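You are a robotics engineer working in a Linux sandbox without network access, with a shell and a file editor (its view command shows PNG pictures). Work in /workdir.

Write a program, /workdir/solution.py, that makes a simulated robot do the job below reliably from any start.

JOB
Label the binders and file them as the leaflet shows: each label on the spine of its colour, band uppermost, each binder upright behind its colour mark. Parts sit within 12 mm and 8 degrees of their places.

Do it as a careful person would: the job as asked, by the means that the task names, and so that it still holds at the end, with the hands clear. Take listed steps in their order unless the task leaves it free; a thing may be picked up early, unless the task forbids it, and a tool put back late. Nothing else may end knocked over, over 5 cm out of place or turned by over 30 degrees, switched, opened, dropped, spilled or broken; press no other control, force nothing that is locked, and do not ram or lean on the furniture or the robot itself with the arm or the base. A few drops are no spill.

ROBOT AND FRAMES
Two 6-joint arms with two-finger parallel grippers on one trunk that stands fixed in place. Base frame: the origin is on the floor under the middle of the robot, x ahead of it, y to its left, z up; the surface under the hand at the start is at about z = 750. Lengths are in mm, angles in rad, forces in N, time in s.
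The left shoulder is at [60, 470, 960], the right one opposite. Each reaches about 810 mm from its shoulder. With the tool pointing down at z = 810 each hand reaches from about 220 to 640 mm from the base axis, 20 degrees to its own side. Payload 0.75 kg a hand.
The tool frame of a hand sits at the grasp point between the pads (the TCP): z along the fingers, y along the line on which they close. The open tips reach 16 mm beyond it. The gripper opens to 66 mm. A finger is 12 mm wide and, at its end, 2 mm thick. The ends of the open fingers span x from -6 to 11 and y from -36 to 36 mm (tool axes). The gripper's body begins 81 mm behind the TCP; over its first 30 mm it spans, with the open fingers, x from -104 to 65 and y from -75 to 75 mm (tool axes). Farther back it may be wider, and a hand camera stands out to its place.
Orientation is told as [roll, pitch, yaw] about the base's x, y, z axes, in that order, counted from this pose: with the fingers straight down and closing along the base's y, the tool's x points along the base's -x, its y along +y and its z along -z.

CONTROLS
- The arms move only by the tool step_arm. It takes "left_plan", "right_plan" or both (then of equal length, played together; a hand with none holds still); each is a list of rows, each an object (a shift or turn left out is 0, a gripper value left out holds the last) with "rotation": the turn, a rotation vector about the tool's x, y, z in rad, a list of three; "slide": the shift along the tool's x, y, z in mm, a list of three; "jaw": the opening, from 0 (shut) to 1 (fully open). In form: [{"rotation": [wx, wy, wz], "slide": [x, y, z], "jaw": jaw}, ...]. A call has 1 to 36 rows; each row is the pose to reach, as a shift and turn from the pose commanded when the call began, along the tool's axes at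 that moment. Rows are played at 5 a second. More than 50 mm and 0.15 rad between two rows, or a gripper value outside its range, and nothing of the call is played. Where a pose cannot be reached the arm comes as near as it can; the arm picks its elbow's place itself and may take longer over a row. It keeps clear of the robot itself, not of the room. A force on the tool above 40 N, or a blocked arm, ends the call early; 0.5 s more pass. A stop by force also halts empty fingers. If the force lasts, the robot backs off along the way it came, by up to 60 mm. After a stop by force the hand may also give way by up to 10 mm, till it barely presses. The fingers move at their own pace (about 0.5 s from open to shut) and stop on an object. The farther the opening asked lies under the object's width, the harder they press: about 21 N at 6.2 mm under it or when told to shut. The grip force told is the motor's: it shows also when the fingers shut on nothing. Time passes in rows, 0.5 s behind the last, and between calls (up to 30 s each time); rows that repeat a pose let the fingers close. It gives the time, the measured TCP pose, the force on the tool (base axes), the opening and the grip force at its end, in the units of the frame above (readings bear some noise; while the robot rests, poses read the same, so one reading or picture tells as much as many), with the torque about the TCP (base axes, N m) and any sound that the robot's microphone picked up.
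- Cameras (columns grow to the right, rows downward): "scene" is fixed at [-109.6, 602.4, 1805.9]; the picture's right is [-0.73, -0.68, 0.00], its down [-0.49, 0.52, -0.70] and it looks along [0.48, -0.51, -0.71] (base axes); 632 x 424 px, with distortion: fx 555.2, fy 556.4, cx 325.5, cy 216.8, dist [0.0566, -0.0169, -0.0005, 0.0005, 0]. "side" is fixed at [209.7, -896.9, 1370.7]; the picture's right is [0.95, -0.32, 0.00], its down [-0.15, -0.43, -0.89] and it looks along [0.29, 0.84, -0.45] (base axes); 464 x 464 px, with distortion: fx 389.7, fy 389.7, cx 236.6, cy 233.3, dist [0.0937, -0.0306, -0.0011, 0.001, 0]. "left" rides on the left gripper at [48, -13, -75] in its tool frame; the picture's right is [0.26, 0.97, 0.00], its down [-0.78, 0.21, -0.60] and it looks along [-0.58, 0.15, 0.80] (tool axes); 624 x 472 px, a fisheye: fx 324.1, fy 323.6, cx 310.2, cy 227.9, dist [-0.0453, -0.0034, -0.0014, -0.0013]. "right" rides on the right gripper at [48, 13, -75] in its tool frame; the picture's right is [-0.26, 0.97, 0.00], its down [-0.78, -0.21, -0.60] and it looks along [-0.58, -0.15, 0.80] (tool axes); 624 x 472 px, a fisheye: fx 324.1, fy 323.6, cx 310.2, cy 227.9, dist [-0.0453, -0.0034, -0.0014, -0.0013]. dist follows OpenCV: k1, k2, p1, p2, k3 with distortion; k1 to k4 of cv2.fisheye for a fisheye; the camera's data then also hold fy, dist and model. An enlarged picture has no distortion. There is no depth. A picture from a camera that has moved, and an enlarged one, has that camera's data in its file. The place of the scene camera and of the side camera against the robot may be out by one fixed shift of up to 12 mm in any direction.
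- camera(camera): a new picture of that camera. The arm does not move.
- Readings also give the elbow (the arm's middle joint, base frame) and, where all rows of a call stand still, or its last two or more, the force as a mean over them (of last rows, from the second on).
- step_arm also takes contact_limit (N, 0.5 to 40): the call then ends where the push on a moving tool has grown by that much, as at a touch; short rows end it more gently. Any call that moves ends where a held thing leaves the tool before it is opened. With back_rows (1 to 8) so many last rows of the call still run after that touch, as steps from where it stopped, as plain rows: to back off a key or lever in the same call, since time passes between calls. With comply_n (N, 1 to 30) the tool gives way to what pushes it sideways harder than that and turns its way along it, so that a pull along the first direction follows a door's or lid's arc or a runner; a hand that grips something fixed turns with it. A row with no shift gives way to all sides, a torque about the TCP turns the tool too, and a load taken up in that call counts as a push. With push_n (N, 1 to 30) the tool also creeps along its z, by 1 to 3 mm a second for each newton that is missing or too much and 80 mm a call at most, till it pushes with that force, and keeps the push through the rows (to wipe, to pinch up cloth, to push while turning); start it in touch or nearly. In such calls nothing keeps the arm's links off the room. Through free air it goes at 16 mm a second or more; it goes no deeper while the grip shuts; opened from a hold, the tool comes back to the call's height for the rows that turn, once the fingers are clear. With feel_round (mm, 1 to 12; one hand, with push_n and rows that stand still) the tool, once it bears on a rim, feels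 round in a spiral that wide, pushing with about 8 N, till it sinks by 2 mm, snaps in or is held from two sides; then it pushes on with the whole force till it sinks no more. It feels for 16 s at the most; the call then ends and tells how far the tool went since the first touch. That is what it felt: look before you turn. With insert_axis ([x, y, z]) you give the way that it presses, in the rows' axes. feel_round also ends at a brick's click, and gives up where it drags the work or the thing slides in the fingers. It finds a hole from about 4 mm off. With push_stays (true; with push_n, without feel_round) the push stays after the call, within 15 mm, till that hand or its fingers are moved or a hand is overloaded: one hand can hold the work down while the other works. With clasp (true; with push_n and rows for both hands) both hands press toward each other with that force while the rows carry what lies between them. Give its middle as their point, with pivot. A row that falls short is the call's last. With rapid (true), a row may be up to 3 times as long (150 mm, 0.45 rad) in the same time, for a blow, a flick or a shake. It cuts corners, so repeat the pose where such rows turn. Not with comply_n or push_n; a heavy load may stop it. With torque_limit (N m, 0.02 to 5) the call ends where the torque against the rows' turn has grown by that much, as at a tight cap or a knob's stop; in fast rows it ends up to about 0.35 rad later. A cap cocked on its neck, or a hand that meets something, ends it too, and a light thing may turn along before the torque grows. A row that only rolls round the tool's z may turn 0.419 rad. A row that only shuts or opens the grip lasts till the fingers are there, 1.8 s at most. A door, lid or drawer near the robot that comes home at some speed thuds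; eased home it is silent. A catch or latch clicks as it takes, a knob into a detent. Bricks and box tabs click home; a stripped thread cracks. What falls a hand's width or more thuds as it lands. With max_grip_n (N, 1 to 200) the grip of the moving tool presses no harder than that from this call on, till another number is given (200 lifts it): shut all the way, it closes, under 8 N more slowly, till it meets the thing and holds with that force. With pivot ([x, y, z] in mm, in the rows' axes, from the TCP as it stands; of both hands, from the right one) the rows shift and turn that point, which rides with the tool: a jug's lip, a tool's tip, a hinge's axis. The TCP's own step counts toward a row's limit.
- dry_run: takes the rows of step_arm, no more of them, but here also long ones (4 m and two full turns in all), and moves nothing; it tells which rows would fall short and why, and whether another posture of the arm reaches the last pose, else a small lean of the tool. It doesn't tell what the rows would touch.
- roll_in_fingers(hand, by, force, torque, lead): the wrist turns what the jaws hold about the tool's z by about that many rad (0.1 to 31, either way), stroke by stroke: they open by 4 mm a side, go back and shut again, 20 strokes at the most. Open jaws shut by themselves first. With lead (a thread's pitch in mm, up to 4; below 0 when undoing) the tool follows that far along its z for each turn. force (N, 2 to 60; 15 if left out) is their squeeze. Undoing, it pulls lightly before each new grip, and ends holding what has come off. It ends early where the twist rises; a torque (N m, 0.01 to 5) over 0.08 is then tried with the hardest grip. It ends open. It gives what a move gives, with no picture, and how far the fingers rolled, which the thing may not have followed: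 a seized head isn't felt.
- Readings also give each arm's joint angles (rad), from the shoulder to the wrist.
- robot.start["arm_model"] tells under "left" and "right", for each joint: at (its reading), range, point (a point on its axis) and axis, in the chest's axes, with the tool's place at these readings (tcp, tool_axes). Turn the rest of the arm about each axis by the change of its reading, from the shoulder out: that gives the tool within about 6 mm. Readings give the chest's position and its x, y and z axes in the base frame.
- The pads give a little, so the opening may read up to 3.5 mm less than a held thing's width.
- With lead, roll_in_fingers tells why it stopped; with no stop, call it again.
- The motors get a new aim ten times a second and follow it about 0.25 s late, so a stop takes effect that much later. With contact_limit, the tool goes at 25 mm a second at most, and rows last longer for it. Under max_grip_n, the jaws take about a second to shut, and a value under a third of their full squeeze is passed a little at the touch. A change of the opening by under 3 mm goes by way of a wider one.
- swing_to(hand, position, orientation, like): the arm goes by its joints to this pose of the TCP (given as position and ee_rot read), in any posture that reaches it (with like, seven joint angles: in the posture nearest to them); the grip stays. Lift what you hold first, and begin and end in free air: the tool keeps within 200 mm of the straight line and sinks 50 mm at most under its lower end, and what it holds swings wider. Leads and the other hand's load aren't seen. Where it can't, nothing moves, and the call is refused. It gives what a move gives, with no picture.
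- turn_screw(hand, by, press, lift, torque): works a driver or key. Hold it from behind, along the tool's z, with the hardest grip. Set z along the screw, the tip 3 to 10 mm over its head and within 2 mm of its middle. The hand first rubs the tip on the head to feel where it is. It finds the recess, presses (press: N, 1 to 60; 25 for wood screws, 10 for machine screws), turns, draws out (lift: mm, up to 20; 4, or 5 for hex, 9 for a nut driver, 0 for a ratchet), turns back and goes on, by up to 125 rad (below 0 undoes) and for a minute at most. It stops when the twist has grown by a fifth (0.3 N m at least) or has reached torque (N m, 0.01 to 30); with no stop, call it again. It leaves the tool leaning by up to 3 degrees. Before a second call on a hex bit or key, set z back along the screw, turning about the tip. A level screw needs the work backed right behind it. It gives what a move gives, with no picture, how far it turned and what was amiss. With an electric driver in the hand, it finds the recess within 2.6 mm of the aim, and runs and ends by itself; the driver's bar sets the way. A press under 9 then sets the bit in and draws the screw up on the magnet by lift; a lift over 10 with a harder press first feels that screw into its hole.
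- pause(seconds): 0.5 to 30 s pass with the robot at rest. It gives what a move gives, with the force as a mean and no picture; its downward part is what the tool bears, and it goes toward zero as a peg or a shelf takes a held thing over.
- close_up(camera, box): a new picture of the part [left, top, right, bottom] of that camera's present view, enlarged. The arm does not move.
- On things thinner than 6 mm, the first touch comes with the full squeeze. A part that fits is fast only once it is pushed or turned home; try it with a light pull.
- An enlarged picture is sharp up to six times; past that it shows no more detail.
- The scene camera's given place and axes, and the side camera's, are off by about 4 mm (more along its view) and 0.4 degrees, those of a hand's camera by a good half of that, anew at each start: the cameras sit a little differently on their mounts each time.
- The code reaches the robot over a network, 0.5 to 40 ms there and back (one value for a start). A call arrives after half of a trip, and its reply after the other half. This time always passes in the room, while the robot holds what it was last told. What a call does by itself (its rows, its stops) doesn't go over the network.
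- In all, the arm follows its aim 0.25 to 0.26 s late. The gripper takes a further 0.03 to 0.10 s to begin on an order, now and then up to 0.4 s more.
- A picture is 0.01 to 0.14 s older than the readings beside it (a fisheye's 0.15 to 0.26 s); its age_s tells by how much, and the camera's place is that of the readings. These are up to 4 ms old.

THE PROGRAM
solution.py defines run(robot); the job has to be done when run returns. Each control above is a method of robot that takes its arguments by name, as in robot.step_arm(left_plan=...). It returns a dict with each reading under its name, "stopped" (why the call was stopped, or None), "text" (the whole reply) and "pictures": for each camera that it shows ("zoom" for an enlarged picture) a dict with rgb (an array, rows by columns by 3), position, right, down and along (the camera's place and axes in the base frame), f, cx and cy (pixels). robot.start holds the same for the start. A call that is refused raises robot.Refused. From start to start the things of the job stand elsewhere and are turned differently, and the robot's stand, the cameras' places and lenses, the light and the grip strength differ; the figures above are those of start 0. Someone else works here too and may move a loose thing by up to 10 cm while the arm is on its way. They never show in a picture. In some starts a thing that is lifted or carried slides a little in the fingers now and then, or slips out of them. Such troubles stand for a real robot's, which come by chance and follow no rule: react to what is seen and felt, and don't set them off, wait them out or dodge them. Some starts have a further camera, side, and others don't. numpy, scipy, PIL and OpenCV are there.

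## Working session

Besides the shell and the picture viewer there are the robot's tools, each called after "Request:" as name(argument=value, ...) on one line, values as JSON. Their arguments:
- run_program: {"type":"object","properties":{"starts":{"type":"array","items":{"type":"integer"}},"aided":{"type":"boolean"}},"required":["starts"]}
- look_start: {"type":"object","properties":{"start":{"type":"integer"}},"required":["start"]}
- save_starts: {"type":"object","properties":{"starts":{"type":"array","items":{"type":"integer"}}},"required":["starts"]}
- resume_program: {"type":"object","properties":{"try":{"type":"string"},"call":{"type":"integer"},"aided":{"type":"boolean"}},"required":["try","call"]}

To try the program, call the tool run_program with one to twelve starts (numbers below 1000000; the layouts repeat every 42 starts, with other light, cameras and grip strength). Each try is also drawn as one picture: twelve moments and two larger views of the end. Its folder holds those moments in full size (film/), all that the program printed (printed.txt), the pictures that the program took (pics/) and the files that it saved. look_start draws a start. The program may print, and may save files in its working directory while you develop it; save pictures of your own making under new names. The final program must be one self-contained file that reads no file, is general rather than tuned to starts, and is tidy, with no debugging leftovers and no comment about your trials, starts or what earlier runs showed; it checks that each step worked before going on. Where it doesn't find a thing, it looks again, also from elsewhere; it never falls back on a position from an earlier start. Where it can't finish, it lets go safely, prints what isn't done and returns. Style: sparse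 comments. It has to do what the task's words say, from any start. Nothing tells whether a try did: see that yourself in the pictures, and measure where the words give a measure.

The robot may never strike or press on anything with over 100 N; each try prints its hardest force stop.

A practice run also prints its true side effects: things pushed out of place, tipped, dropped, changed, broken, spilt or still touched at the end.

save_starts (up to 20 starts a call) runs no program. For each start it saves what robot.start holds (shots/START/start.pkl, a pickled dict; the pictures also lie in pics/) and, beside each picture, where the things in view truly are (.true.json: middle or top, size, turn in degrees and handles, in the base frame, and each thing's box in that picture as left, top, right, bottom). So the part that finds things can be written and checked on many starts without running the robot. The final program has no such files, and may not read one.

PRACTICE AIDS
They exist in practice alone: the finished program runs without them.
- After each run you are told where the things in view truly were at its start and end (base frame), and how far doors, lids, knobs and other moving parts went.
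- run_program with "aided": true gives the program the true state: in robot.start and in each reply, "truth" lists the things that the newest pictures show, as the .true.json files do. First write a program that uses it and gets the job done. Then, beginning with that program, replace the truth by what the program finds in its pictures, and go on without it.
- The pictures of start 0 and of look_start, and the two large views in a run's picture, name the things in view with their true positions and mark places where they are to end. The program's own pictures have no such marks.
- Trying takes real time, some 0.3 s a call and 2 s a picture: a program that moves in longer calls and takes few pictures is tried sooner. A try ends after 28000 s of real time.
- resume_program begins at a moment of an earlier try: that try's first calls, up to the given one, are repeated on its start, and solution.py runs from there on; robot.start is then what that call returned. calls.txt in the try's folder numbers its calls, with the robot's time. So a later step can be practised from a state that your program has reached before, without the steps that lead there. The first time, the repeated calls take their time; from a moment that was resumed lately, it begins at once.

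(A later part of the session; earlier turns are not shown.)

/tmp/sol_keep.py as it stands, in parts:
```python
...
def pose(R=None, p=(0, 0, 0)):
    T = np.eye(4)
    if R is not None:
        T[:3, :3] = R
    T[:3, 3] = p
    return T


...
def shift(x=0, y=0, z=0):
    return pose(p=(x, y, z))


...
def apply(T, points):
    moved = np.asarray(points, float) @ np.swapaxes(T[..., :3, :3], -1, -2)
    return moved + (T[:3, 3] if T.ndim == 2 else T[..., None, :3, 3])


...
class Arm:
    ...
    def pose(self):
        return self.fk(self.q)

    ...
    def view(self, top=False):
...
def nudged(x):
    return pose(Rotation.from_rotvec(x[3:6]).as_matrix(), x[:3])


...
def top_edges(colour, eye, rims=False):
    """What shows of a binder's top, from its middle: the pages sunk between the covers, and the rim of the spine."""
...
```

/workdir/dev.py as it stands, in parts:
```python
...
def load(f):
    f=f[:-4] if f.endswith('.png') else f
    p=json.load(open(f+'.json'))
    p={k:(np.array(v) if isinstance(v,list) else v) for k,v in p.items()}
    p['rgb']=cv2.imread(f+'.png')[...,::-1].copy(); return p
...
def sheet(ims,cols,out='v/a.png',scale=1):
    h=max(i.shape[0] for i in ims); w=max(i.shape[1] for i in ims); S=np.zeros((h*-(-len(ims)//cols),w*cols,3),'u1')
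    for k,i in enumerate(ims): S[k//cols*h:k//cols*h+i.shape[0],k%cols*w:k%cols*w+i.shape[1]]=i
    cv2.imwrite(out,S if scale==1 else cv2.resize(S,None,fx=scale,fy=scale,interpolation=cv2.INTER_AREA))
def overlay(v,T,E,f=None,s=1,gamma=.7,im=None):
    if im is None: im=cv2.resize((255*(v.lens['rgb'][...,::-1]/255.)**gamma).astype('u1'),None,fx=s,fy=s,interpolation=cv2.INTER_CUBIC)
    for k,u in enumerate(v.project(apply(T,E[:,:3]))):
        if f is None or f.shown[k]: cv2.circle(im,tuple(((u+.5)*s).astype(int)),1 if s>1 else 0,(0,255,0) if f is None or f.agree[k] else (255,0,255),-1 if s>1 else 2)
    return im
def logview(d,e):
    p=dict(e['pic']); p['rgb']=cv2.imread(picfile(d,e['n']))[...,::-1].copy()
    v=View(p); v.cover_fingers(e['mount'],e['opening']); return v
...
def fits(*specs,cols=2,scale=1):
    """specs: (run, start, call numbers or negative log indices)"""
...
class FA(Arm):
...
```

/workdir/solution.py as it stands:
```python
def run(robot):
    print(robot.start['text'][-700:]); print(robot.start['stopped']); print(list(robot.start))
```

```bash
cd /workdir; cp /tmp/sol_keep.py solution.py; for s in 3 5 20; do echo "######## $s"; grep -n -B22 -A8 "held back" runs/026_start$s/dbg.txt | head -42 | cut -c1-230; done
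```

```text
######## 3
95-binder purple 4 178 1.0 32 69 0 | err [-2.7  0.7] -0.6 #227
96-label purple 56 1.0 [0.7 0.4] -0.1  #227
97-   true ('purple spine label', [287.0, -98.0, 918.0], 176.0, 0) ('purple binder', [289.0, -59.0, 834.0], 176.0, 90) 
98-stand 0.969104011586868 [ 310. -152.  972.] 140.0 
99-binder purple 4 68 0.62 0 33 0 | err [-1.   0.2] -0.8 #230
100-  home 4.7 1.0 
101-at binder r 296.0 [ 279.3 -156.6  885.1] e [-0.6 -0.4  0.3] 0.2 F [-4.2 -4.3  2.2] o 40.0 0.1   
102-down r 316.2 [ 349.7 -184.2  960.1] e [0.  1.1 1.5] 0.7 F [3.3 0.4 6.1] o 21.5 33.2   
103-upright purple 4 240 0.82 0 [ 311.1 -150.3]  #246
104-   true ('purple spine label', [378.0, -205.0, 901.0], 50.0, 90) ('purple binder', [314.0, -151.0, 861.0], 50.0, 0) 
105-filing 1 -37.10018867790191 -60.0 [(-14, 209), (-14, 127), (-14, 52)] 
106-upright purple 4 136 1.0 0 [ 309.9 -150.7]  #249
107-  home 1.7 0.9 
108-at binder r 331.0 [ 280.5 -126.8  953.1] e [-1.   0.   0.6] 0.4 F [ 1.1  9.1 -2. ] o 40.0 0.1   
109-  look past 256 15 468 [-160.4   88.8  112.5] [ 17.9 -17.8  -3.5  10.5  17.    5. ] 
110-held top 84 0.94 [ 0.4  0.2 -0.3] [ 0.  -0.1 -0.2] #258 
111-holder 4 285 0.59 0 | err [-2.5 -0.1] -0.3 #258
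112-held top 85 0.96 [0.3 0.3 0.1] [ 0.  -0.  -0.1] #261 
113-holder glimpse 15 0.88 0 | err [-2.4  0.1] -0.3 #261
114-  home 1.4 0.5 
115-   true ('purple binder', [620.0, -419.0, 1076.0], 38.0, 0) ('binder holder', [567.0, -439.0, 845.0], 38.0, 0) 
116-entering r 351.6 [ 584.4 -372.  1007. ] e [ 0.4  1.5 -0.2] 0.2 F [ 5.3  3.7 -4.9] o 21.5 32.8   
117:held back r 354.6 [ 586.3 -373.9  980. ] e [ 0.5  1.9 21.9] 2.4 F [-3.4  2.6 13. ] o 21.5 32.6   
118-!!!!! something is in the way of the right hand step>file>creep call 277 
119-   at l 260.2 [ 330.5  431.  1168.2]  F [ 5.5 -0.8  5.2] o 50.5 0.0   
120-   at r 356.1 [ 584.3 -373.8 1005. ]  F [ 0.  -0.7 -6. ] o 21.5 33.4   
121-down r 368.7 [ 409.5 -233.2  951.6] e [ 0.1  0.6 -1.6] 0.4 F [-3.3  5.2  3. ] o 21.5 33.5   
122-upright purple 4 79 0.27 2 [ 430.3 -264. ]  #288
123-upright purple 10 108 0.37 3 [ 427.4 -269.7]  #288
124-upright purple 21 80 0.29 1 [ 395.6 -256.5]  #288
125-upright purple 4 84 0.26 1 [ 431.9 -261.5]  #291
######## 5
325-holder 4 51 0.56 0 | err [8.8 6.7] 0.8 #729
326-holder 10 51 0.56 0 | err [8.5 6.8] 0.8 #729
327-holder 21 39 0.43 0 | err [ 5.9 20.4] 0.6 #729
328-  look past 218 0 81 [-100.1  114.2  -44.2] [ 10.   -8.2  16.4  13.    3.9 -10. ] 
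329-held top 83 0.86 [ 0.1 -0.9  0.1] [ 0.  -0.1 -0. ] #732 
330-holder 4 42 0.53 0 | err [8.9 6.1] 0.8 #732
331-holder 10 42 0.53 0 | err [9.  5.5] 0.8 #732
332-holder 21 33 0.42 0 | err [-13.7  29.8] -16.1 #732
333-  look past 207 0 75 [-217.1  132.3  -23.9] [ 15.9 -20.7  25.9  16.3  15.9 -30.9] 
334-held top 85 0.87 [ 0.  -0.9 -0.1] [ 0.  0. -0.] #735 
335-holder 4 47 0.63 0 | err [9.  6.6] 0.7 #735
336-holder 10 46 0.61 0 | err [9.4 6.4] 0.5 #735
337-holder 21 52 0.6 0 | err [-12.2  26.9] -15.7 #735
338-  look past 225 0 78 [-120.3  -54.3   76.4] [ -3.9  -5.9 -15.3  -1.1  38.1  -1.1] 
339-held top 77 0.73 [10.2 -0.7 -0.2] [0.  0.5 0.1] #738 
340-holder 4 45 0.58 0 | err [9.  6.7] 0.6 #738
341-holder 10 73 0.81 1 | err [-2.4 -0.2] -0.4 #738
342-held top 81 0.77 [-0.1 -0.8  0.2] [ 0.  -0.4 -0. ] #741 
343-holder glimpse 0 0.0 0 | err [-2.4 -0.2] -0.4 #741
344-  home 1.2 0.8 
345-   true ('orange binder', [656.0, -369.0, 1076.0], 100.0, 1) ('binder holder', [652.0, -462.0, 845.0], 101.0, 0) 
346-entering r 919.3 [ 610.5 -375.2 1016.8] e [ 0.2  0.3 -1.7] 0.4 F [11.5  1.5 -0.7] o 21.4 30.4   
347:held back r 922.2 [ 617.5 -372.9  991.8] e [ 4.3  2.  22.3] 3.2 F [-2.2 -0.4 10.4] o 21.6 30.7   
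348-!!!!! something is in the way of the right hand step>file>creep call 756 
349-   at l 791.2 [ 331.   429.6 1169.8]  F [ 4.7 -0.9  4. ] o 44.5 0.0   
350-   at r 924.0 [ 609.8 -375.7 1014. ]  F [-0.6 -0.4 -7.1] o 21.4 31.0   
351-down r 930.6 [ 403.2 -409.6  969.6] e [3.3 1.  5. ] 1.6 F [-5.1  0.4  9.6] o 21.4 31.1   
352-upright orange 4 3 0.01 0 [ 419.1 -406.5]  #767
353-upright orange 10 3 0.01 0 [ 418.9 -405.6]  #767
354-upright orange 21 58 0.48 7 [ 322.  -484.9]  #767
355-upright orange 4 11 0.04 3 [ 422.1 -407.7]  #770
######## 20
85-binder blue 4 80 0.68 0 30 3 | err [ 1.6 14.2] -0.2 #217
86-label blue 56 1.0 [-0.8 -0.8] -0.1  #217
87-   true ('blue spine label', [279.0, -108.0, 918.0], 175.0, 0) ('blue binder', [284.0, -71.0, 834.0], 175.0, 90) 
88-stand 0.8437132021699753 [ 370. -264.  972.] 40.0 
89-binder blue 4 78 0.74 0 39 1 | err [ 2.4 10.4] -0.1 #220
90-  home 7.9 0.7 
91-at binder r 272.7 [ 277.8 -158.8  886.6] e [ 0.  -1.   1.9] 0.3 F [-3.4 -4.1  2.6] o 39.8 0.0   
92-down r 288.9 [ 333.1 -295.   963.9] e [3.2 2.6 4.5] 1.0 F [ 0.4 -2.1  6.2] o 21.4 32.9   
93-upright blue 4 252 0.76 1 [ 371.  -263.1]  #238
94-   true ('blue spine label', [307.0, -324.0, 898.0], -50.0, 90) ('blue binder', [370.0, -269.0, 861.0], -50.0, 0) 
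95-filing 1.0 -3.700000000000003 0.0 [(-98, 92), (-80, 48)] 
96-upright blue 4 124 1.0 0 [ 370.6 -263.1]  #241
97-  home 5.9 0.7 
98-at binder r 302.2 [ 375.2 -260.3  965. ] e [1.7 0.4 1.7] 0.1 F [0.8 1.3 3.6] o 40.0 0.1   
99-  look past 739 96 342 [-80.   71.2 -59.2] [ 12.1  -6.   19.4   4.4 -10.5 -32.9] 
100-held top 90 0.98 [-1.5  0.6  0.4] [-0.  -0.1 -0.1] #251 
101-holder 4 308 0.91 0 | err [0.3 1. ] -0.3 #251
102-held top 97 0.96 [10.2  0.6  0.5] [ 0.  -0.6 -0. ] #254 
103-holder glimpse 69 0.73 0 | err [0.3 1. ] -0.3 #254
104-  home 11.4 0.6 
105-   true ('blue binder', [449.0, -352.0, 958.0], -97.0, 0) ('binder holder', [536.0, -417.0, 845.0], -98.0, 0) 
106-entering r 321.8 [ 543.5 -359.5 1016.6] e [-0.2  1.5 -0.7] 0.2 F [12.2  4.4  1.1] o 21.4 33.0   
107:held back r 323.5 [ 546.1 -361.2 1001.7] e [ 2.4 -0.2 10.4] 1.3 F [12.8  2.9  9. ] o 21.4 33.2   
108-!!!!! something is in the way of the right hand step>file>creep call 268 
109-   at l 216.5 [ 333.1  428.1 1168.6]  F [ 5.7 -1.3  6. ] o 44.3 0.0   
110-   at r 324.4 [ 543.  -361.6 1018.4]  F [-12.6  -4.1  -6.8] o 21.4 32.7   
111-down r 337.7 [ 509.  -256.8  966.1] e [ 1.  -0.1  2.8] 0.8 F [ 5.2  3.9 10.5] o 21.4 33.3   
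112-upright blue 4 179 0.62 1 [ 506.2 -257.6]  #279
113-   true ('blue spine label', [416.0, -249.0, 898.0], -97.0, 90) ('blue binder', [500.0, -259.0, 861.0], -97.0, 0) 
114-filing 1.0 -3.700000000000003 0.0 [(-98, 92), (-80, 48)] 
115-stand 1.0 [ 370. -208.  972.] 0.0 
```

```bash
cd /workdir; cat > /tmp/a.py <<'EOF'
exec(open('/workdir/plan_dev.py').read())
ims=[]
for s,ns in ((20,(251,254)),(5,(735,738)),(3,(258,261))):
    d=f'runs/026_start{s}'; L=pickle.load(open(d+'/log.pkl','rb'))
    for n in ns:
        e=[e for e in L if e['n']==n][0]; v=logview(d,e)
        top=inv(e['mount'])@e['load']@TOP_EDGE; E=top_edges('blue',inv(top)[:3,3],True)
        ims.append(overlay(v,top,E,gamma=.7))
sheet(ims,2)
EOF
python3 /tmp/a.py
```

```text
(no output)
```

View /workdir/v/a.png

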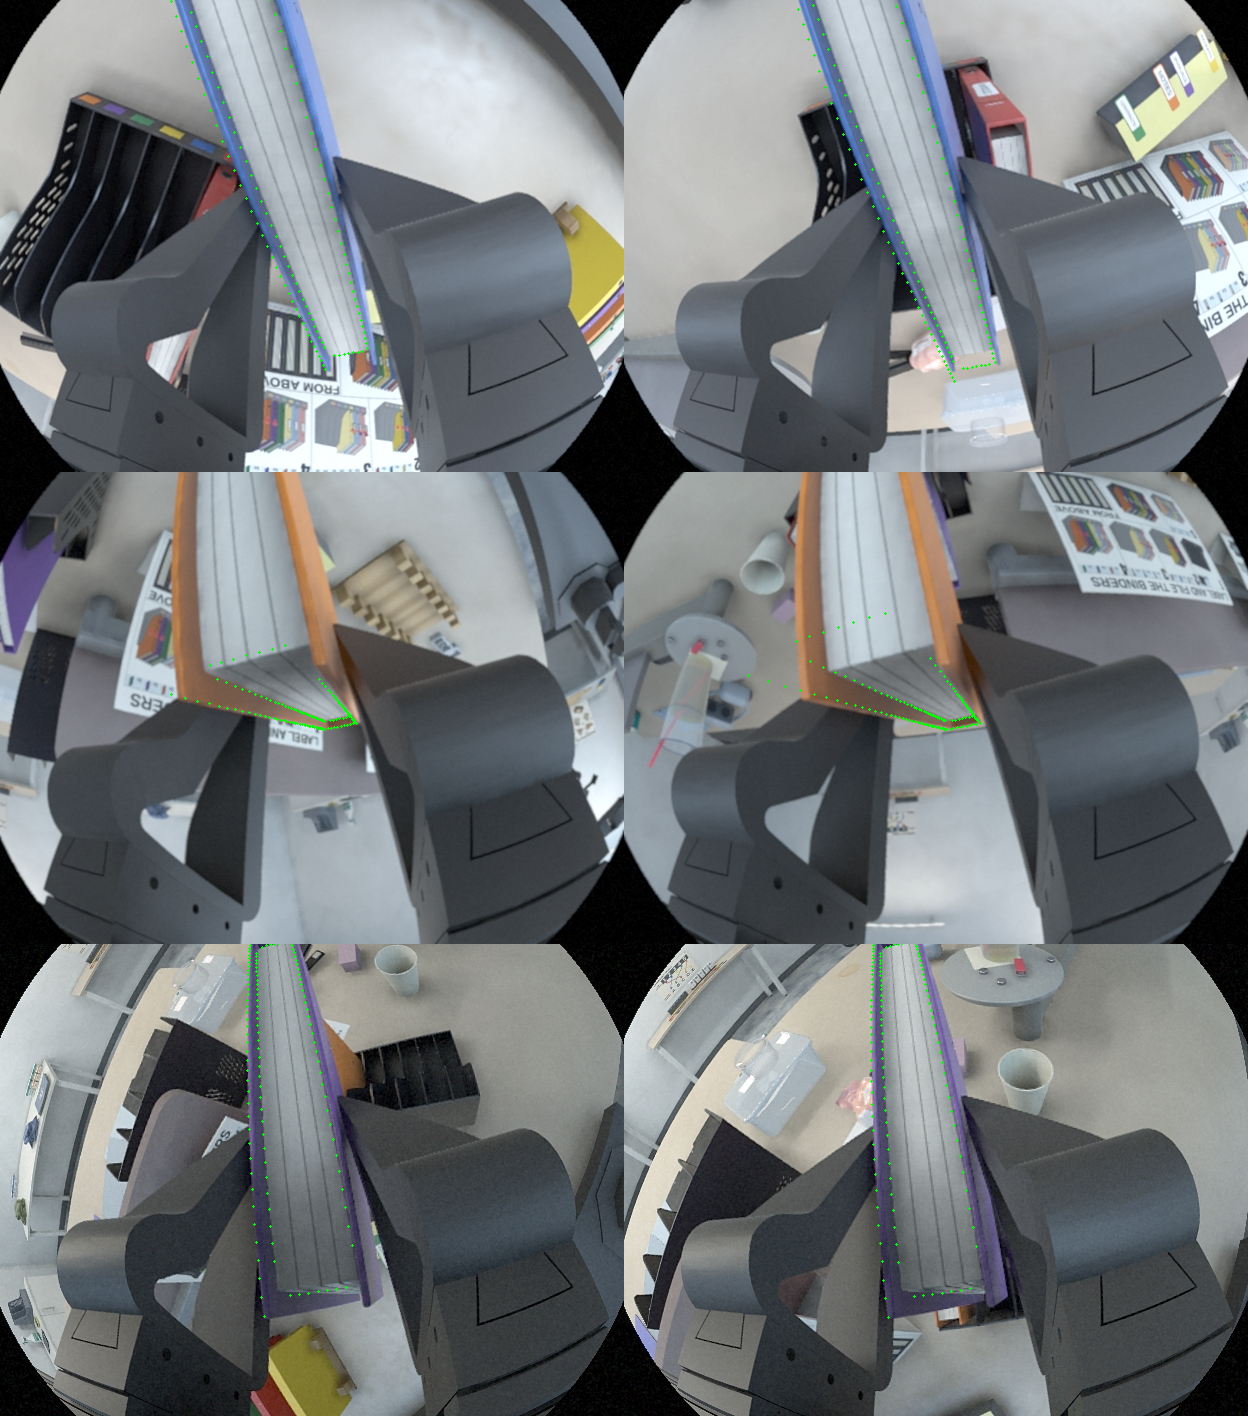

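```bash
cd /workdir; grep -h "^held top" runs/02[3-6]_*/dbg.txt | python3 -c "
import sys,re,numpy as np
for l in sys.stdin:
    v=[float(x) for x in re.findall(r'-?\d+\.\d*',l.split('[',1)[1])]
    if max(abs(v[0]),abs(v[2]))>2.5 or abs(v[4])>1.5: print(l.strip())
"; grep -h "^held label" runs/02[3-6]_*/dbg.txt | python3 -c "
import sys,re,numpy as np
for l in sys.stdin:
    v=[float(x) for x in re.findall(r'-?\d+\.\d*',l.split('[',1)[1])]
    if max(abs(v[0]),abs(v[2]))>3.5 or abs(v[4])>8: print(l.strip())
"
for s in 3 5 7 10 20 25; do echo "# $s"; grep -A40 "^filing" runs/026_start$s/dbg.txt | grep -E "^filing|^held back|^filed" | cut -c1-110; done
cat > /tmp/a.py <<'EOF'
exec(open('/workdir/plan_dev.py').read())
t=np.linspace(0,1,30)[:,None]
def flank():
    pts=[]
    for a,b in (((8.2,5.6,15.3),(16.6,21.7,-25)),((-0.7,5.6,15.3),(-27.4,27,-45)),((16.6,21.7,-25),(24,30,-46)),((-27.4,27,-45),(-26,30,-68))):
        pts.append(np.array(a)+t*(np.array(b)-a))
    return np.vstack(pts)
F=flank()
for G in FILING_GRIPS:
    P=apply(G,F*(1,0,1)); inside=(P[:,0]<113)&(P[:,2]<2)&(P[:,2]>-170)
    print(round(G[2,3]+84),np.degrees(np.arcsin(-G[2,2])).round(),'flip' if G[2,0]<0 else '',round(11+F[inside,1].max(),1),end=' | ')
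EOF
python3 /tmp/a.py
```

```text
held top 64 0.75 [-9.9 -0.3 -1.5] [-0.   0.2  0.3] #123
held top 67 0.87 [ 5.7  0.2 -7.6] [-0.  -0.2 -0.4] #143
held top 66 0.86 [ 0.7  0.1 -7.2] [-0.   0.1  0.1] #142
held top 72 0.91 [-3.7  0.1 -0.1] [-0.  -0.2  0.1] #151
held top 61 0.94 [ 3.8 -0.1 -4.2] [ 0.  -1.4  0.1] #247
held top 64 0.98 [ 4.6 -0.  -7. ] [ 0.  -0.9  0.2] #357
held top 56 0.9 [ 0.1 -0.4 -7.3] [0.  1.2 0.2] #139
held top 65 0.97 [ 2.5  0.3 -6.1] [ 0.  -1.2  0. ] #132
held top 69 0.97 [10.1  0.2 -0.9] [0.  0.3 0. ] #140
held top 65 0.97 [ 2.8  0.1 -5.7] [ 0.  -1.2  0.1] #235
held top 69 1.0 [ 7.7 -0.1 -5.8] [ 0.  -0.9 -0.1] #335
held top 67 1.0 [ 3.3  0.3 -5.2] [ 0.  -1.3  0.1] #442
held top 69 1.0 [ 7.7 -0.  -6.7] [ 0.  -0.2  0. ] #548
held top 92 0.94 [8.5 0.6 0. ] [-0.   0.1  0.1] #134
held top 97 0.96 [10.2  0.6  0.5] [ 0.  -0.6 -0. ] #254
held top 94 0.93 [ 7.9  0.6 -0. ] [-0.   0.  -0.1] #314
held top 94 0.93 [9.2 0.7 0.2] [ 0.  -0.4 -0.1] #432
held top 94 0.94 [ 8.7  0.6 -0.1] [-0.   0.2  0.1] #681
held top 54 0.86 [ 1.3  0.5 -4.1] [-0.  -2.  -0.1] #372
held top 68 0.67 [ 0.2 -0.3 -3.4] [ 0.  -1.5  0. ] #603
held top 83 0.81 [ 0.2 -0.8 -4.9] [ 0.  -0.6 -0.1] #729
held top 77 0.73 [10.2 -0.7 -0.2] [0.  0.5 0.1] #738
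held top 95 0.96 [8.1 0.4 0.1] [-0.   0.2 -0. ] #611
held top 93 0.98 [-3.4  0.3 -0.7] [-0.   1.  -0.2] #614
held top 95 0.95 [9.3 0.4 0.5] [ 0. -0.  0.] #732
held label 46 1.0 [ 5.3 -1.   0.2] [ 0.4  1.5 -0.3]
held label 37 1.0 [ 3.7  0.3 -0.4] [-0.2 -0.9 -0.4] #547
held label 36 1.0 [ 3.8 -0.4 -1.8] [ 0.  -2.4  0.7] #609
held label 37 1.0 [ 3.6 -0.7 -1.7] [-0.1 -2.1  0.3] #732
held label 41 0.95 [1.1 2.6 3.3] [  0.  -13.4   0.2] #84
held label 46 1.0 [ 4.8  0.4 -1.9] [ 0.  -2.2 -1.1] #317
held label 44 1.0 [ 3.6 -0.3 -1.3] [-0.  -2.3  0.6] #661
held label 46 1.0 [ 3.6  0.8 -1.2] [ 0.4 -2.3 -0.9] #411
held label 47 1.0 [ 4.3  0.4 -1.3] [ 0.3  0.8 -0.6] #666
# 3
filing 0.30290746098767946 -60.10018867790191 -60.0 [(-14, 209), (-14, 127), (-14, 52)] 
filed orange 155 0.87 [-0.8 -1.5  4.2] [-2.2  1.7  0.5]  #163
filing 1 -37.10018867790191 -60.0 [(-14, 209), (-14, 127), (-14, 52)] 
held back r 354.6 [ 586.3 -373.9  980. ] e [ 0.5  1.9 21.9] 2.4 F [-3.4  2.6 13. ] o 21.5 32.6   
filing 1 -37.10018867790191 -60.0 [(-14, 209), (-14, 127), (-14, 52)] 
# 5
filing 0.9521730514644756 -35.4350288425444 -45.0 [(-14, 209), (-14, 127), (-14, 52)] 
filed red 179 0.92 [2.5 4.  5.8] [-2.   0.1 -0.3]  #148
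filing 0.7222722185896657 -13.435028842544398 -45.0 [(-14, 209), (-14, 127), (-14, 52)] 
filed blue 150 1.0 [ 2.2 -0.4  1.4] [-0.2 -1.2  0. ]  #258
filing 0.651389532859397 -58.4350288425444 -45.0 [(-14, 209), (-14, 127), (-14, 52)] 
filed yellow 109 0.96 [2.6 4.1 1.5] [-0.2 -0.3 -0.6]  #393
filing 0.6440022097488295 -30.20243866176395 -45.0 [(-14, 209), (-14, 127), (-14, 52)] 
filed green 128 0.58 [-3.1  5.1 -0.8] [-0.   1.7  0.4]  #508
filing 0.5502486127534331 -30.20243866176395 -45.0 [(-14, 209), (-14, 127), (-14, 52)] 
filed purple 144 0.66 [ 1.3 -4.2  1.4] [ 0.2 -0.3 -0.3]  #630
filing 0.49640048236027506 -30.20243866176395 -45.0 [(-14, 209), (-14, 127), (-14, 52)] 
filing 0.8913606561857091 -49.44570600599758 -30.0 [(-14, 209), (-14, 127), (-14, 52)] 
# 7
filing 1.0 -3.700000000000003 0.0 [(-98, 92), (-80, 48)] 
filed orange 128 0.91 [2.1 3.9 1.8] [-0.1 -0.5  0. ]  #147
filing 1.0 -3.700000000000003 0.0 [(-98, 92), (-80, 48)] 
filed purple 109 0.73 [-0.5 -1.2  1.9] [-0.1  0.1  0.1]  #268
filing 1.0 -3.700000000000003 0.0 [(-98, 92), (-80, 48)] 
filed green 113 0.77 [ 1.  -0.1  2.2] [0.1 0.2 0.1]  #376
filing 1.0 -3.700000000000003 0.0 [(-98, 92), (-80, 48)] 
filed yellow 109 0.77 [ 0.3 -0.2  2.7] [-0.1 -0.1 -0. ]  #499
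filing 1.0 -3.700000000000003 0.0 [(-98, 92), (-80, 48)] 
filed blue 114 0.77 [-1.4 -0.6  1.5] [-0.1  0.3  0. ]  #631
filing 1.0 -3.700000000000003 0.0 [(-98, 92), (-80, 48)] 
filed red 122 0.77 [-0.1 -4.6 -3.7] [ 0.5  0.1 -0. ]  #756
# 10
filing 0.6655534780593103 8.564971157455602 -45.0 [(-14, 209), (-14, 127), (-14, 52)] 
filed red 182 0.79 [-0.4  1.2  0.8] [-0.4 -0.   0.5]  #171
filing 1 -4.445706005997579 -30.0 [(-14, 209), (-14, 127), (-14, 52)] 
filed blue 155 0.76 [-0.7 -0.4  0.5] [ 0.2 -0.2  0.3]  #287
filing 1 -4.445706005997579 -30.0 [(-14, 209), (-14, 127), (-14, 52)] 
filed yellow 137 0.88 [0.2 0.9 0.5] [-0.1 -0.   0.3]  #403
filing 0.691020023007351 -45.386005832799015 -15.0 [(-14, 209), (-14, 127), (-14, 52)] 
filed green 174 0.72 [3.3 1.5 5.1] [ 0.3 -0.9 -0. ]  #514
filing 0.7864622707821356 -45.386005832799015 -15.0 [(-14, 209), (-14, 127), (-14, 52)] 
filed purple 161 0.95 [ 0.7  0.9 -0. ] [-0.1 -0.2 -0. ]  #630
filing 0.79537947352316 -45.386005832799015 -15.0 [(-14, 209), (-14, 127), (-14, 52)] 
filed orange 164 0.71 [-2.   1.4 -1. ] [0.3 1.4 0.4]  #744
# 20
filing 1.0 -3.700000000000003 0.0 [(-98, 92), (-80, 48)] 
filed red 108 0.79 [-0.3 -1.2  1.8] [-0.1 -0.3 -0.5]  #152
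filing 1.0 -3.700000000000003 0.0 [(-98, 92), (-80, 48)] 
held back r 323.5 [ 546.1 -361.2 1001.7] e [ 2.4 -0.2 10.4] 1.3 F [12.8  2.9  9. ] o 21.4 33.2   
filing 1.0 -3.700000000000003 0.0 [(-98, 92), (-80, 48)] 
filing 1.0 -3.700000000000003 0.0 [(-98, 92), (-80, 48)] 
filed blue 121 0.76 [ 2.  -3.8 -4.7] [ 0.7 -1.6 -0.1]  #329
filing 1.0 -3.700000000000003 0.0 [(-98, 92), (-80, 48)] 
filed yellow 131 0.94 [-0.2  2.1  4.2] [ 0.  -0.8 -0.3]  #450
filing 1.0 -3.700000000000003 0.0 [(-98, 92), (-80, 48)] 
filed green 105 0.77 [-0.4  0.2  3.3] [ 0.   0.1 -0.1]  #573
filing 1.0 -3.700000000000003 0.0 [(-98, 92), (-80, 48)] 
filed purple 135 0.99 [-4.1  3.5  1.9] [0.1 0.1 0.2]  #697
filing 1.0 -3.700000000000003 0.0 [(-98, 92), (-80, 48)] 
filed orange 129 1.0 [0.1 3.7 1.4] [-0.2 -0.5 -0.1]  #819
# 25
filing 0.5184018605126144 34.14570600599758 -30.0 [(-98, 92), (-80, 48)] 
filed red 167 0.95 [ 1.3 -0.3  1.8] [-0.3 -0.5 -0.1]  #171
filing 1.0 -3.700000000000003 0.0 [(-98, 92), (-80, 48)] 
filed blue 136 1.0 [-1.4 -2.6  2.4] [ 0.  -0.2  0. ]  #282
filing 1.0 -3.700000000000003 0.0 [(-98, 92), (-80, 48)] 
filed yellow 132 0.99 [ 1.  -1.   3.6] [-0.2 -0.4 -0.2]  #405
filing 0.7735526118292241 -10.854293994002418 -30.0 [(-98, 92), (-80, 48)] 
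filed green 134 1.0 [ 4.  -1.5  1.4] [ 0.1 -0.4  0.4]  #531
filing 1.0 -3.700000000000003 0.0 [(-98, 92), (-80, 48)] 
filed purple 134 0.99 [-1.5  3.2  9.7] [ 0.2 -0.1 -0.2]  #646
filing 1.0 -3.700000000000003 0.0 [(-98, 92), (-80, 48)] 
filed orange 125 0.96 [-0.6  2.5 10.9] [-0.1  0.8 -0.2]  #760
-15 -60.0  40.8 | -13 -45.0  38.8 | -11 -30.0  32.1 | -4 -30.0 flip 31.0 | -8 -15.0  27.7 | 0 -15.0 flip 28.3 | -4 0.0  26.6 | 4 0.0 flip 26.6 | 0 15.0  28.3 | 8 15.0 flip 27.7 | 4 30.0  31.0 | 11 30.0 flip 32.1 | 13 45.0 flip 38.8 | 15 60.0 flip 40.8 | 9 -45.0  38.8 | 11 -30.0  32.1 | 18 -30.0 flip 31.0 | 14 -15.0  27.7 | 22 -15.0 flip 28.3 | 18 0.0  26.6 | 26 0.0 flip 26.6 | 22 15.0  28.3 | 30 15.0 flip 27.7 | 26 30.0  31.0 | 33 30.0 flip 32.1 | 30 45.0  38.1 | 35 45.0 flip 37.3 | 33 60.0  41.0 | 37 60.0 flip 36.5 | -37 -60.0  36.5 | -33 -60.0 flip 41.0 | -35 -45.0  37.3 | -30 -45.0 flip 38.1 | -33 -30.0  32.1 | -26 -30.0 flip 31.0 | -30 -15.0  27.7 | -22 -15.0 flip 28.3 | -26 0.0  26.6 | -18 0.0 flip 26.6 | -22 15.0  28.3 | -14 15.0 flip 27.7 | -18 30.0  31.0 | -11 30.0 flip 32.1 | -9 45.0 flip 38.8 | 34 -30.0  32.1 | 41 -30.0 flip 31.0 | 37 -15.0  27.7 | 45 -15.0 flip 28.3 | 41 0.0  26.6 | 49 0.0 flip 26.6 | 45 15.0  28.3 | 53 15.0 flip 27.7 | 49 30.0  31.0 | 56 30.0 flip 31.4 | 53 45.0  33.8 | 58 45.0 flip 29.1 | 56 60.0  32.1 | 60 60.0 flip 29.4 | -60 -60.0  29.4 | -56 -60.0 flip 32.1 | -58 -45.0  29.1 | -53 -45.0 flip 33.8 | -56 -30.0  31.4 | -49 -30.0 flip 31.0 | -53 -15.0  27.7 | -45 -15.0 flip 28.3 | -49 0.0  26.6 | -41 0.0 flip 26.6 | -45 15.0  28.3 | -37 15.0 flip 27.7 | -41 30.0  31.0 | -34 30.0 flip 32.1 | 
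```

```bash
cd /workdir; for d in runs/024_start16 runs/025_start5; do echo "### $d"; cat $d/printed.txt | head -8 | cut -c1-200; grep -n -B12 -A3 -m1 -E "slipped|left the tool" $d/dbg.txt | cut -c1-220; done; for d in runs/02[2-6]*; do echo -n "$d $(grep -c '^at binder' $d/dbg.txt 2>/dev/null) $(grep -c '^at label' $d/dbg.txt 2>/dev/null); "; done
```

```text
### runs/024_start16
Traceback (most recent call last):
  File "solution.py", line 1346, in run
    S.stand_upright(c); S.file(c)
                        ~~~~~~^^^
### runs/025_start5
FAILED red the left arm finds no free way ['set_down', 'go', 'route']
15-binder red 21 176 0.94 32 102 0 | err [-1.6  3.1] 0.9 #35
16-binder blue 21 146 0.78 32 72 0 | err [-2.8  2.5] 0.9 #35
17-binder yellow 21 123 0.95 32 72 0 | err [-0.5  3.5] 0.9 #35
18-binder green 21 168 0.89 32 94 0 | err [-2.8  2.9] 0.8 #35
19-binder purple 21 137 0.99 32 89 0 | err [-0.8  2.4] 0.7 #35
20-binder orange 21 191 0.85 32 64 0 | err [-1.9  3. ] 0.9 #35
21-===== red 
22-station 0.7189281553593558 [280. -60.] -95.0 
23-binder red 4 96 0.96 0 25 0 | err [-2.5  2.3] 0.6 #39
24-  home 4.0 0.4 
25-at binder l 54.3 [498.5 215.3 920.8] e [ 1.  -0.   2.1] 0.4 F [ 1.  -0.2  2.8] o 36.0 0.2   
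26-shut l 55.5 [497.8 215.6 920.7] e [0.3 0.3 2. ] 0.2 F [-4.8  2.5 -0.1] o 21.4 31.5   
27:lifted l 57.6 [ 482.4  213.8 1034.3]  F [ 0.5 -1.1  3. ] o 0.0 24.3 stopped in row 9 (left hand): the held thing left the tool; the commanded pose is now the   
28-Traceback (most recent call last):
29-  File "solution.py", line 1443, in run
30-    S.take_binder(c,st); S.set_down(S.left,c,st); S.see_binder(S.left,S.left.view(),c)
runs/022_start2 1 1; runs/022_start34 0 0; runs/023_start16 1 1; runs/023_start20 1 1; runs/023_start7 1 1; runs/024_start16 3 3; runs/024_start20 1 1; runs/024_start7 2 2; runs/025_start1 1 1; runs/025_start10 1 1; runs/025_start2 1 1; runs/025_start20 2 2; runs/025_start25 3 3; runs/025_start3 1 1; runs/025_start5 1 0; runs/025_start7 5 5; runs/026_start1 0 0; runs/026_start10 19 6; runs/026_start2 10 3; runs/026_start20 20 6; runs/026_start25 18 6; runs/026_start3 10 2; runs/026_start5 18 6; runs/026_start7 18 8; 
```

```bash
cd /workdir; tail -22 runs/024_start16/dbg.txt | cut -c1-250; tail -5 runs/024_start16/printed.txt | cut -c1-300; tail -8 runs/024_start16/calls.txt; ls runs/024_start16/film
```

```text
binder yellow 20 177 1.0 32 68 0 | err [ 2.1 -0.7] 0.2 #308
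label yellow 56 1.0 [-0.   1.3] 0.2  #308
pressed r 372.9 [255.3 -91.6 934.1] e [ 1.9 -0.3  0.8] 0.6 F [ 0.1 -1.6  9.7] o 0.0 19.9   
binder yellow 4 177 1.0 32 68 0 | err [ 1.9 -0.6] 0.2 #319
label yellow 56 1.0 [-0.1  1.3] 0.0  #319
   true ('yellow spine label', [251.0, -94.0, 918.0], 175.0, 0) ('yellow binder', [253.0, -55.0, 834.0], 175.0, 90) 
upright 1.0 [ 310. -152.  972.] -40.0 
binder yellow 4 109 0.92 0 76 0 | err [ 0.5 -0.6] 0.2 #322
  home 1.2 0.2 
at top r 387.2 [ 248.2 -150.8  884.9] e [2.7 2.1 0.2] 0.3 F [-3.2 -4.3  1.7] o 39.6 0.0   
tipped r 391.9 [263.3  18.3 993. ]  F [ -4.4 -11.   -4.5] o 21.6 25.5   
   true ('yellow spine label', [269.0, 82.0, 974.0], 175.0, 48) ('yellow binder', [263.0, 46.0, 889.0], 175.0, 42) 
over station r 398.6 [ 273.9 -117.3  968. ]  F [-1.5 -7.4 -2.8] o 21.6 25.1   
   true ('yellow binder', [310.0, -151.0, 872.0], -131.0, 1) ('yellow spine label', [248.0, -94.0, 911.0], -131.0, 90) 
down r 401.1 [ 273.5 -116.   957.4] e [0.3 1.2 1.7] 0.3 F [-0.6 -0.2  7. ] o 21.6 25.0   
upright yellow 4 219 0.88 0 [ 309.  -151.2]  #341
   true ('yellow spine label', [247.0, -95.0, 900.0], -131.0, 90) ('yellow binder', [310.0, -151.0, 861.0], -131.0, 0) 
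filing 1.0 -3.700000000000003 0.0 [(-98, 95), (-80, 50)] 
upright yellow 4 117 0.99 0 [ 309.3 -150.9]  #344
  home 2.2 0.6 
   true ('yellow binder', [310.0, -151.0, 861.0], -131.0, 0) 
at top r 413.3 [ 311.1 -154.3  964. ] e [-1.  -1.   0.7] 0.1 F [0.2 1.8 2.8] o 39.6 0.0   
    self.go(arm, goal() @ aside, jaw)
    ~~~~~~~^^^^^^^^^^^^^^^^^^^^^^^^^^
  File "solution.py", line 871, in go
    raise Trouble(f'the {arm.side} arm was stopped: {arm.reply["stopped"]}')
<run_path>.Trouble: the right arm was stopped: stopped in row 8 (right hand): the held thing left the tool; the commanded pose is now the measured one
345 411.1 s step_arm
346 411.8 s step_arm
347 413.3 s step_arm
348 414.5 s step_arm
349 415.8 s step_arm
350 416.8 s pause
351 416.8 s camera
352 418.9 s step_arm
00_0s.png
01_25s.png
02_50s.png
03_77s.png
04_100s.png
05_125s.png
06_151s.png
07_188s.png
08_234s.png
09_290s.png
10_342s.png
11_419s.png
```

```bash
cd /workdir; sed -n 276,292p runs/026_start3/calls.txt; cat > /tmp/a.py <<'EOF'
exec(open('/workdir/plan_dev.py').read())
fits((26,3,288,291),(26,5,767,770))
for s,n in ((3,288),(5,767)):
    L=pickle.load(open(f'runs/026_start{s}/log.pkl','rb')); e=[e for e in L if e['n']==n][0]
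    for k in ('purple binder','orange binder','binder holder','label block'): print(s,k,{a:b for a,b in e['true'][k].items() if a in('centre','yaw','tilt','foot_top_z')})
EOF
python3 /tmp/a.py
```

```text
276 354.6 s step_arm
277 356.1 s step_arm
278 365.1 s step_arm
279 366.0 s step_arm
280 366.7 s step_arm
281 367.4 s step_arm
282 368.7 s step_arm
283 370.2 s step_arm
284 371.1 s step_arm
285 372.2 s step_arm
286 374.4 s step_arm
287 375.4 s pause
288 375.4 s camera
289 382.0 s step_arm
290 383.0 s pause
291 383.0 s camera
292 386.2 s step_arm
3 purple binder {'centre': [425.0, -243.0, 834.0], 'yaw': 41.0, 'tilt': 90, 'foot_top_z': [750.0, 918.0]}
3 orange binder {'centre': [665.0, -434.0, 867.0], 'yaw': 39.0, 'tilt': 0, 'foot_top_z': [756.0, 978.0]}
3 binder holder {'centre': [589.0, -493.0, 845.0], 'yaw': 39.0, 'tilt': 0, 'foot_top_z': [750.0, 940.0]}
3 label block {'centre': [519.0, -84.0, 780.0], 'yaw': -118.0, 'tilt': 0, 'foot_top_z': [750.0, 810.0]}
5 purple binder {'centre': [642.0, -409.0, 867.0], 'yaw': 102.0, 'tilt': 0, 'foot_top_z': [756.0, 978.0]}
5 orange binder {'centre': [322.0, -541.0, 761.0], 'yaw': -88.0, 'tilt': 90, 'foot_top_z': [750.0, 772.0]}
5 binder holder {'centre': [649.0, -461.0, 845.0], 'yaw': 103.0, 'tilt': 0, 'foot_top_z': [750.0, 940.0]}
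5 label block {'centre': [519.0, -110.0, 780.0], 'yaw': -103.0, 'tilt': 0, 'foot_top_z': [750.0, 810.0]}
```

View /workdir/v/a.png

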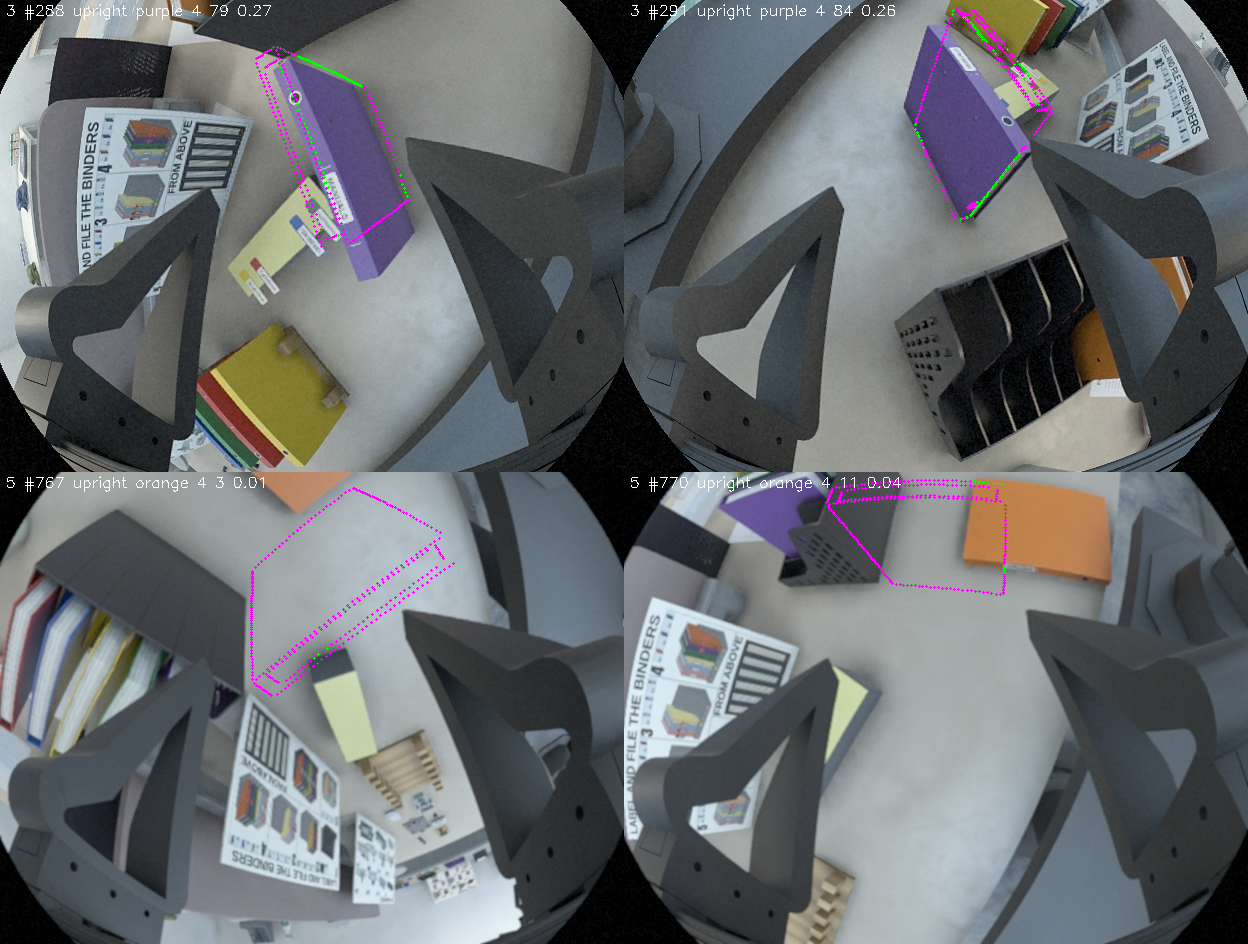

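```bash
cd /workdir; cp -r src src_v26; cat > /tmp/a.py <<'EOF'
exec(open('/workdir/plan_dev.py').read())
import collections
def held(self,view,colour):
    top = inv(self.mount) @ self.load @ TOP_EDGE
    edges = top_edges(colour, inv(top)[:3, 3], True)
    across = np.abs(edges[:, 4]) > 0.5
    fits = [(view.fit(edges, lambda x: top @ guess @ nudged(x), np.diag(np.square([3, 1, 4, 0.003, 0.04, 0.006])), (12, 6, 3)), guess)
            for guess in (np.eye(4), shift(z=-9), shift(9), shift(-9), pose(rot(1, 0.1)), pose(rot(1, -0.1)))]
    return [(round(f.share,2),int(f.agree[across].sum()),int(f.shown[across].sum()),(g@nudged(f.x))[[0,2],3].round(0).tolist()) for f,g in fits]
for s in (20,25,5):
    d=f'runs/026_start{s}'; L=pickle.load(open(d+'/log.pkl','rb')); seen=set(); prev=None
    H={int(l.split('#')[1]):l for l in open(d+'/dbg.txt') if l.startswith('held top')}
    cols={}; c=None
    for l in open(d+'/dbg.txt'):
        if l.startswith('====='): c=l.split()[1]
        if l.startswith('held top'): cols[int(l.split('#')[1])]=c
    for e in L:
        if e['n'] in H and e['n'] not in seen and e['load'] is not None:
            seen.add(e['n']); l=H[e['n']]; x=float(l.split('[')[1].split()[0])
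            if abs(x)>3:
                A=FA(e); A.load=e['load']@TOP_EDGE@shift(-x)@UPRIGHT
                print(s,e['n'],x,held(A,logview(d,e),cols[e['n']]))
EOF
python3 /tmp/a.py
```

```text
20 134 8.5 [(np.float64(0.91), 0, 7, [-0.0, 0.0]), (np.float64(0.9), 0, 7, [-0.0, -0.0]), (np.float64(0.93), 3, 7, [9.0, 0.0]), (np.float64(0.92), 0, 7, [-9.0, 0.0]), (np.float64(0.91), 0, 7, [0.0, 0.0]), (np.float64(0.93), 1, 7, [1.0, 1.0])]
20 254 10.2 [(np.float64(0.95), 2, 7, [-1.0, -0.0]), (np.float64(0.91), 2, 7, [-0.0, -1.0]), (np.float64(0.96), 5, 7, [10.0, 0.0]), (np.float64(0.91), 0, 7, [-9.0, -0.0]), (np.float64(0.95), 2, 7, [0.0, -0.0]), (np.float64(0.91), 0, 7, [0.0, 0.0])]
20 314 7.9 [(np.float64(0.94), 1, 7, [-0.0, 0.0]), (np.float64(0.93), 2, 7, [-0.0, -0.0]), (np.float64(0.93), 3, 7, [8.0, -0.0]), (np.float64(0.92), 0, 7, [-9.0, 0.0]), (np.float64(0.94), 2, 7, [0.0, 0.0]), (np.float64(0.94), 2, 7, [1.0, 1.0])]
20 432 9.2 [(np.float64(0.95), 2, 7, [-0.0, -0.0]), (np.float64(0.95), 3, 7, [-0.0, -0.0]), (np.float64(0.93), 2, 7, [9.0, 0.0]), (np.float64(0.92), 0, 7, [-9.0, -0.0]), (np.float64(0.96), 3, 7, [0.0, 0.0]), (np.float64(0.94), 1, 7, [0.0, 0.0])]
20 681 8.7 [(np.float64(0.95), 2, 7, [0.0, 0.0]), (np.float64(0.95), 2, 7, [0.0, -0.0]), (np.float64(0.94), 2, 7, [9.0, -0.0]), (np.float64(0.92), 0, 7, [-9.0, 0.0]), (np.float64(0.94), 2, 7, [1.0, 0.0]), (np.float64(0.94), 1, 7, [1.0, 0.0])]
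5 738 10.2 [(np.float64(0.74), 9, 18, [-0.0, 0.0]), (np.float64(0.35), 18, 24, [1.0, -5.0]), (np.float64(0.74), 15, 23, [9.0, 0.0]), (np.float64(0.73), 9, 19, [-9.0, 0.0]), (np.float64(0.21), 0, 24, [-0.0, -1.0]), (np.float64(0.45), 7, 17, [-0.0, 1.0])]
```

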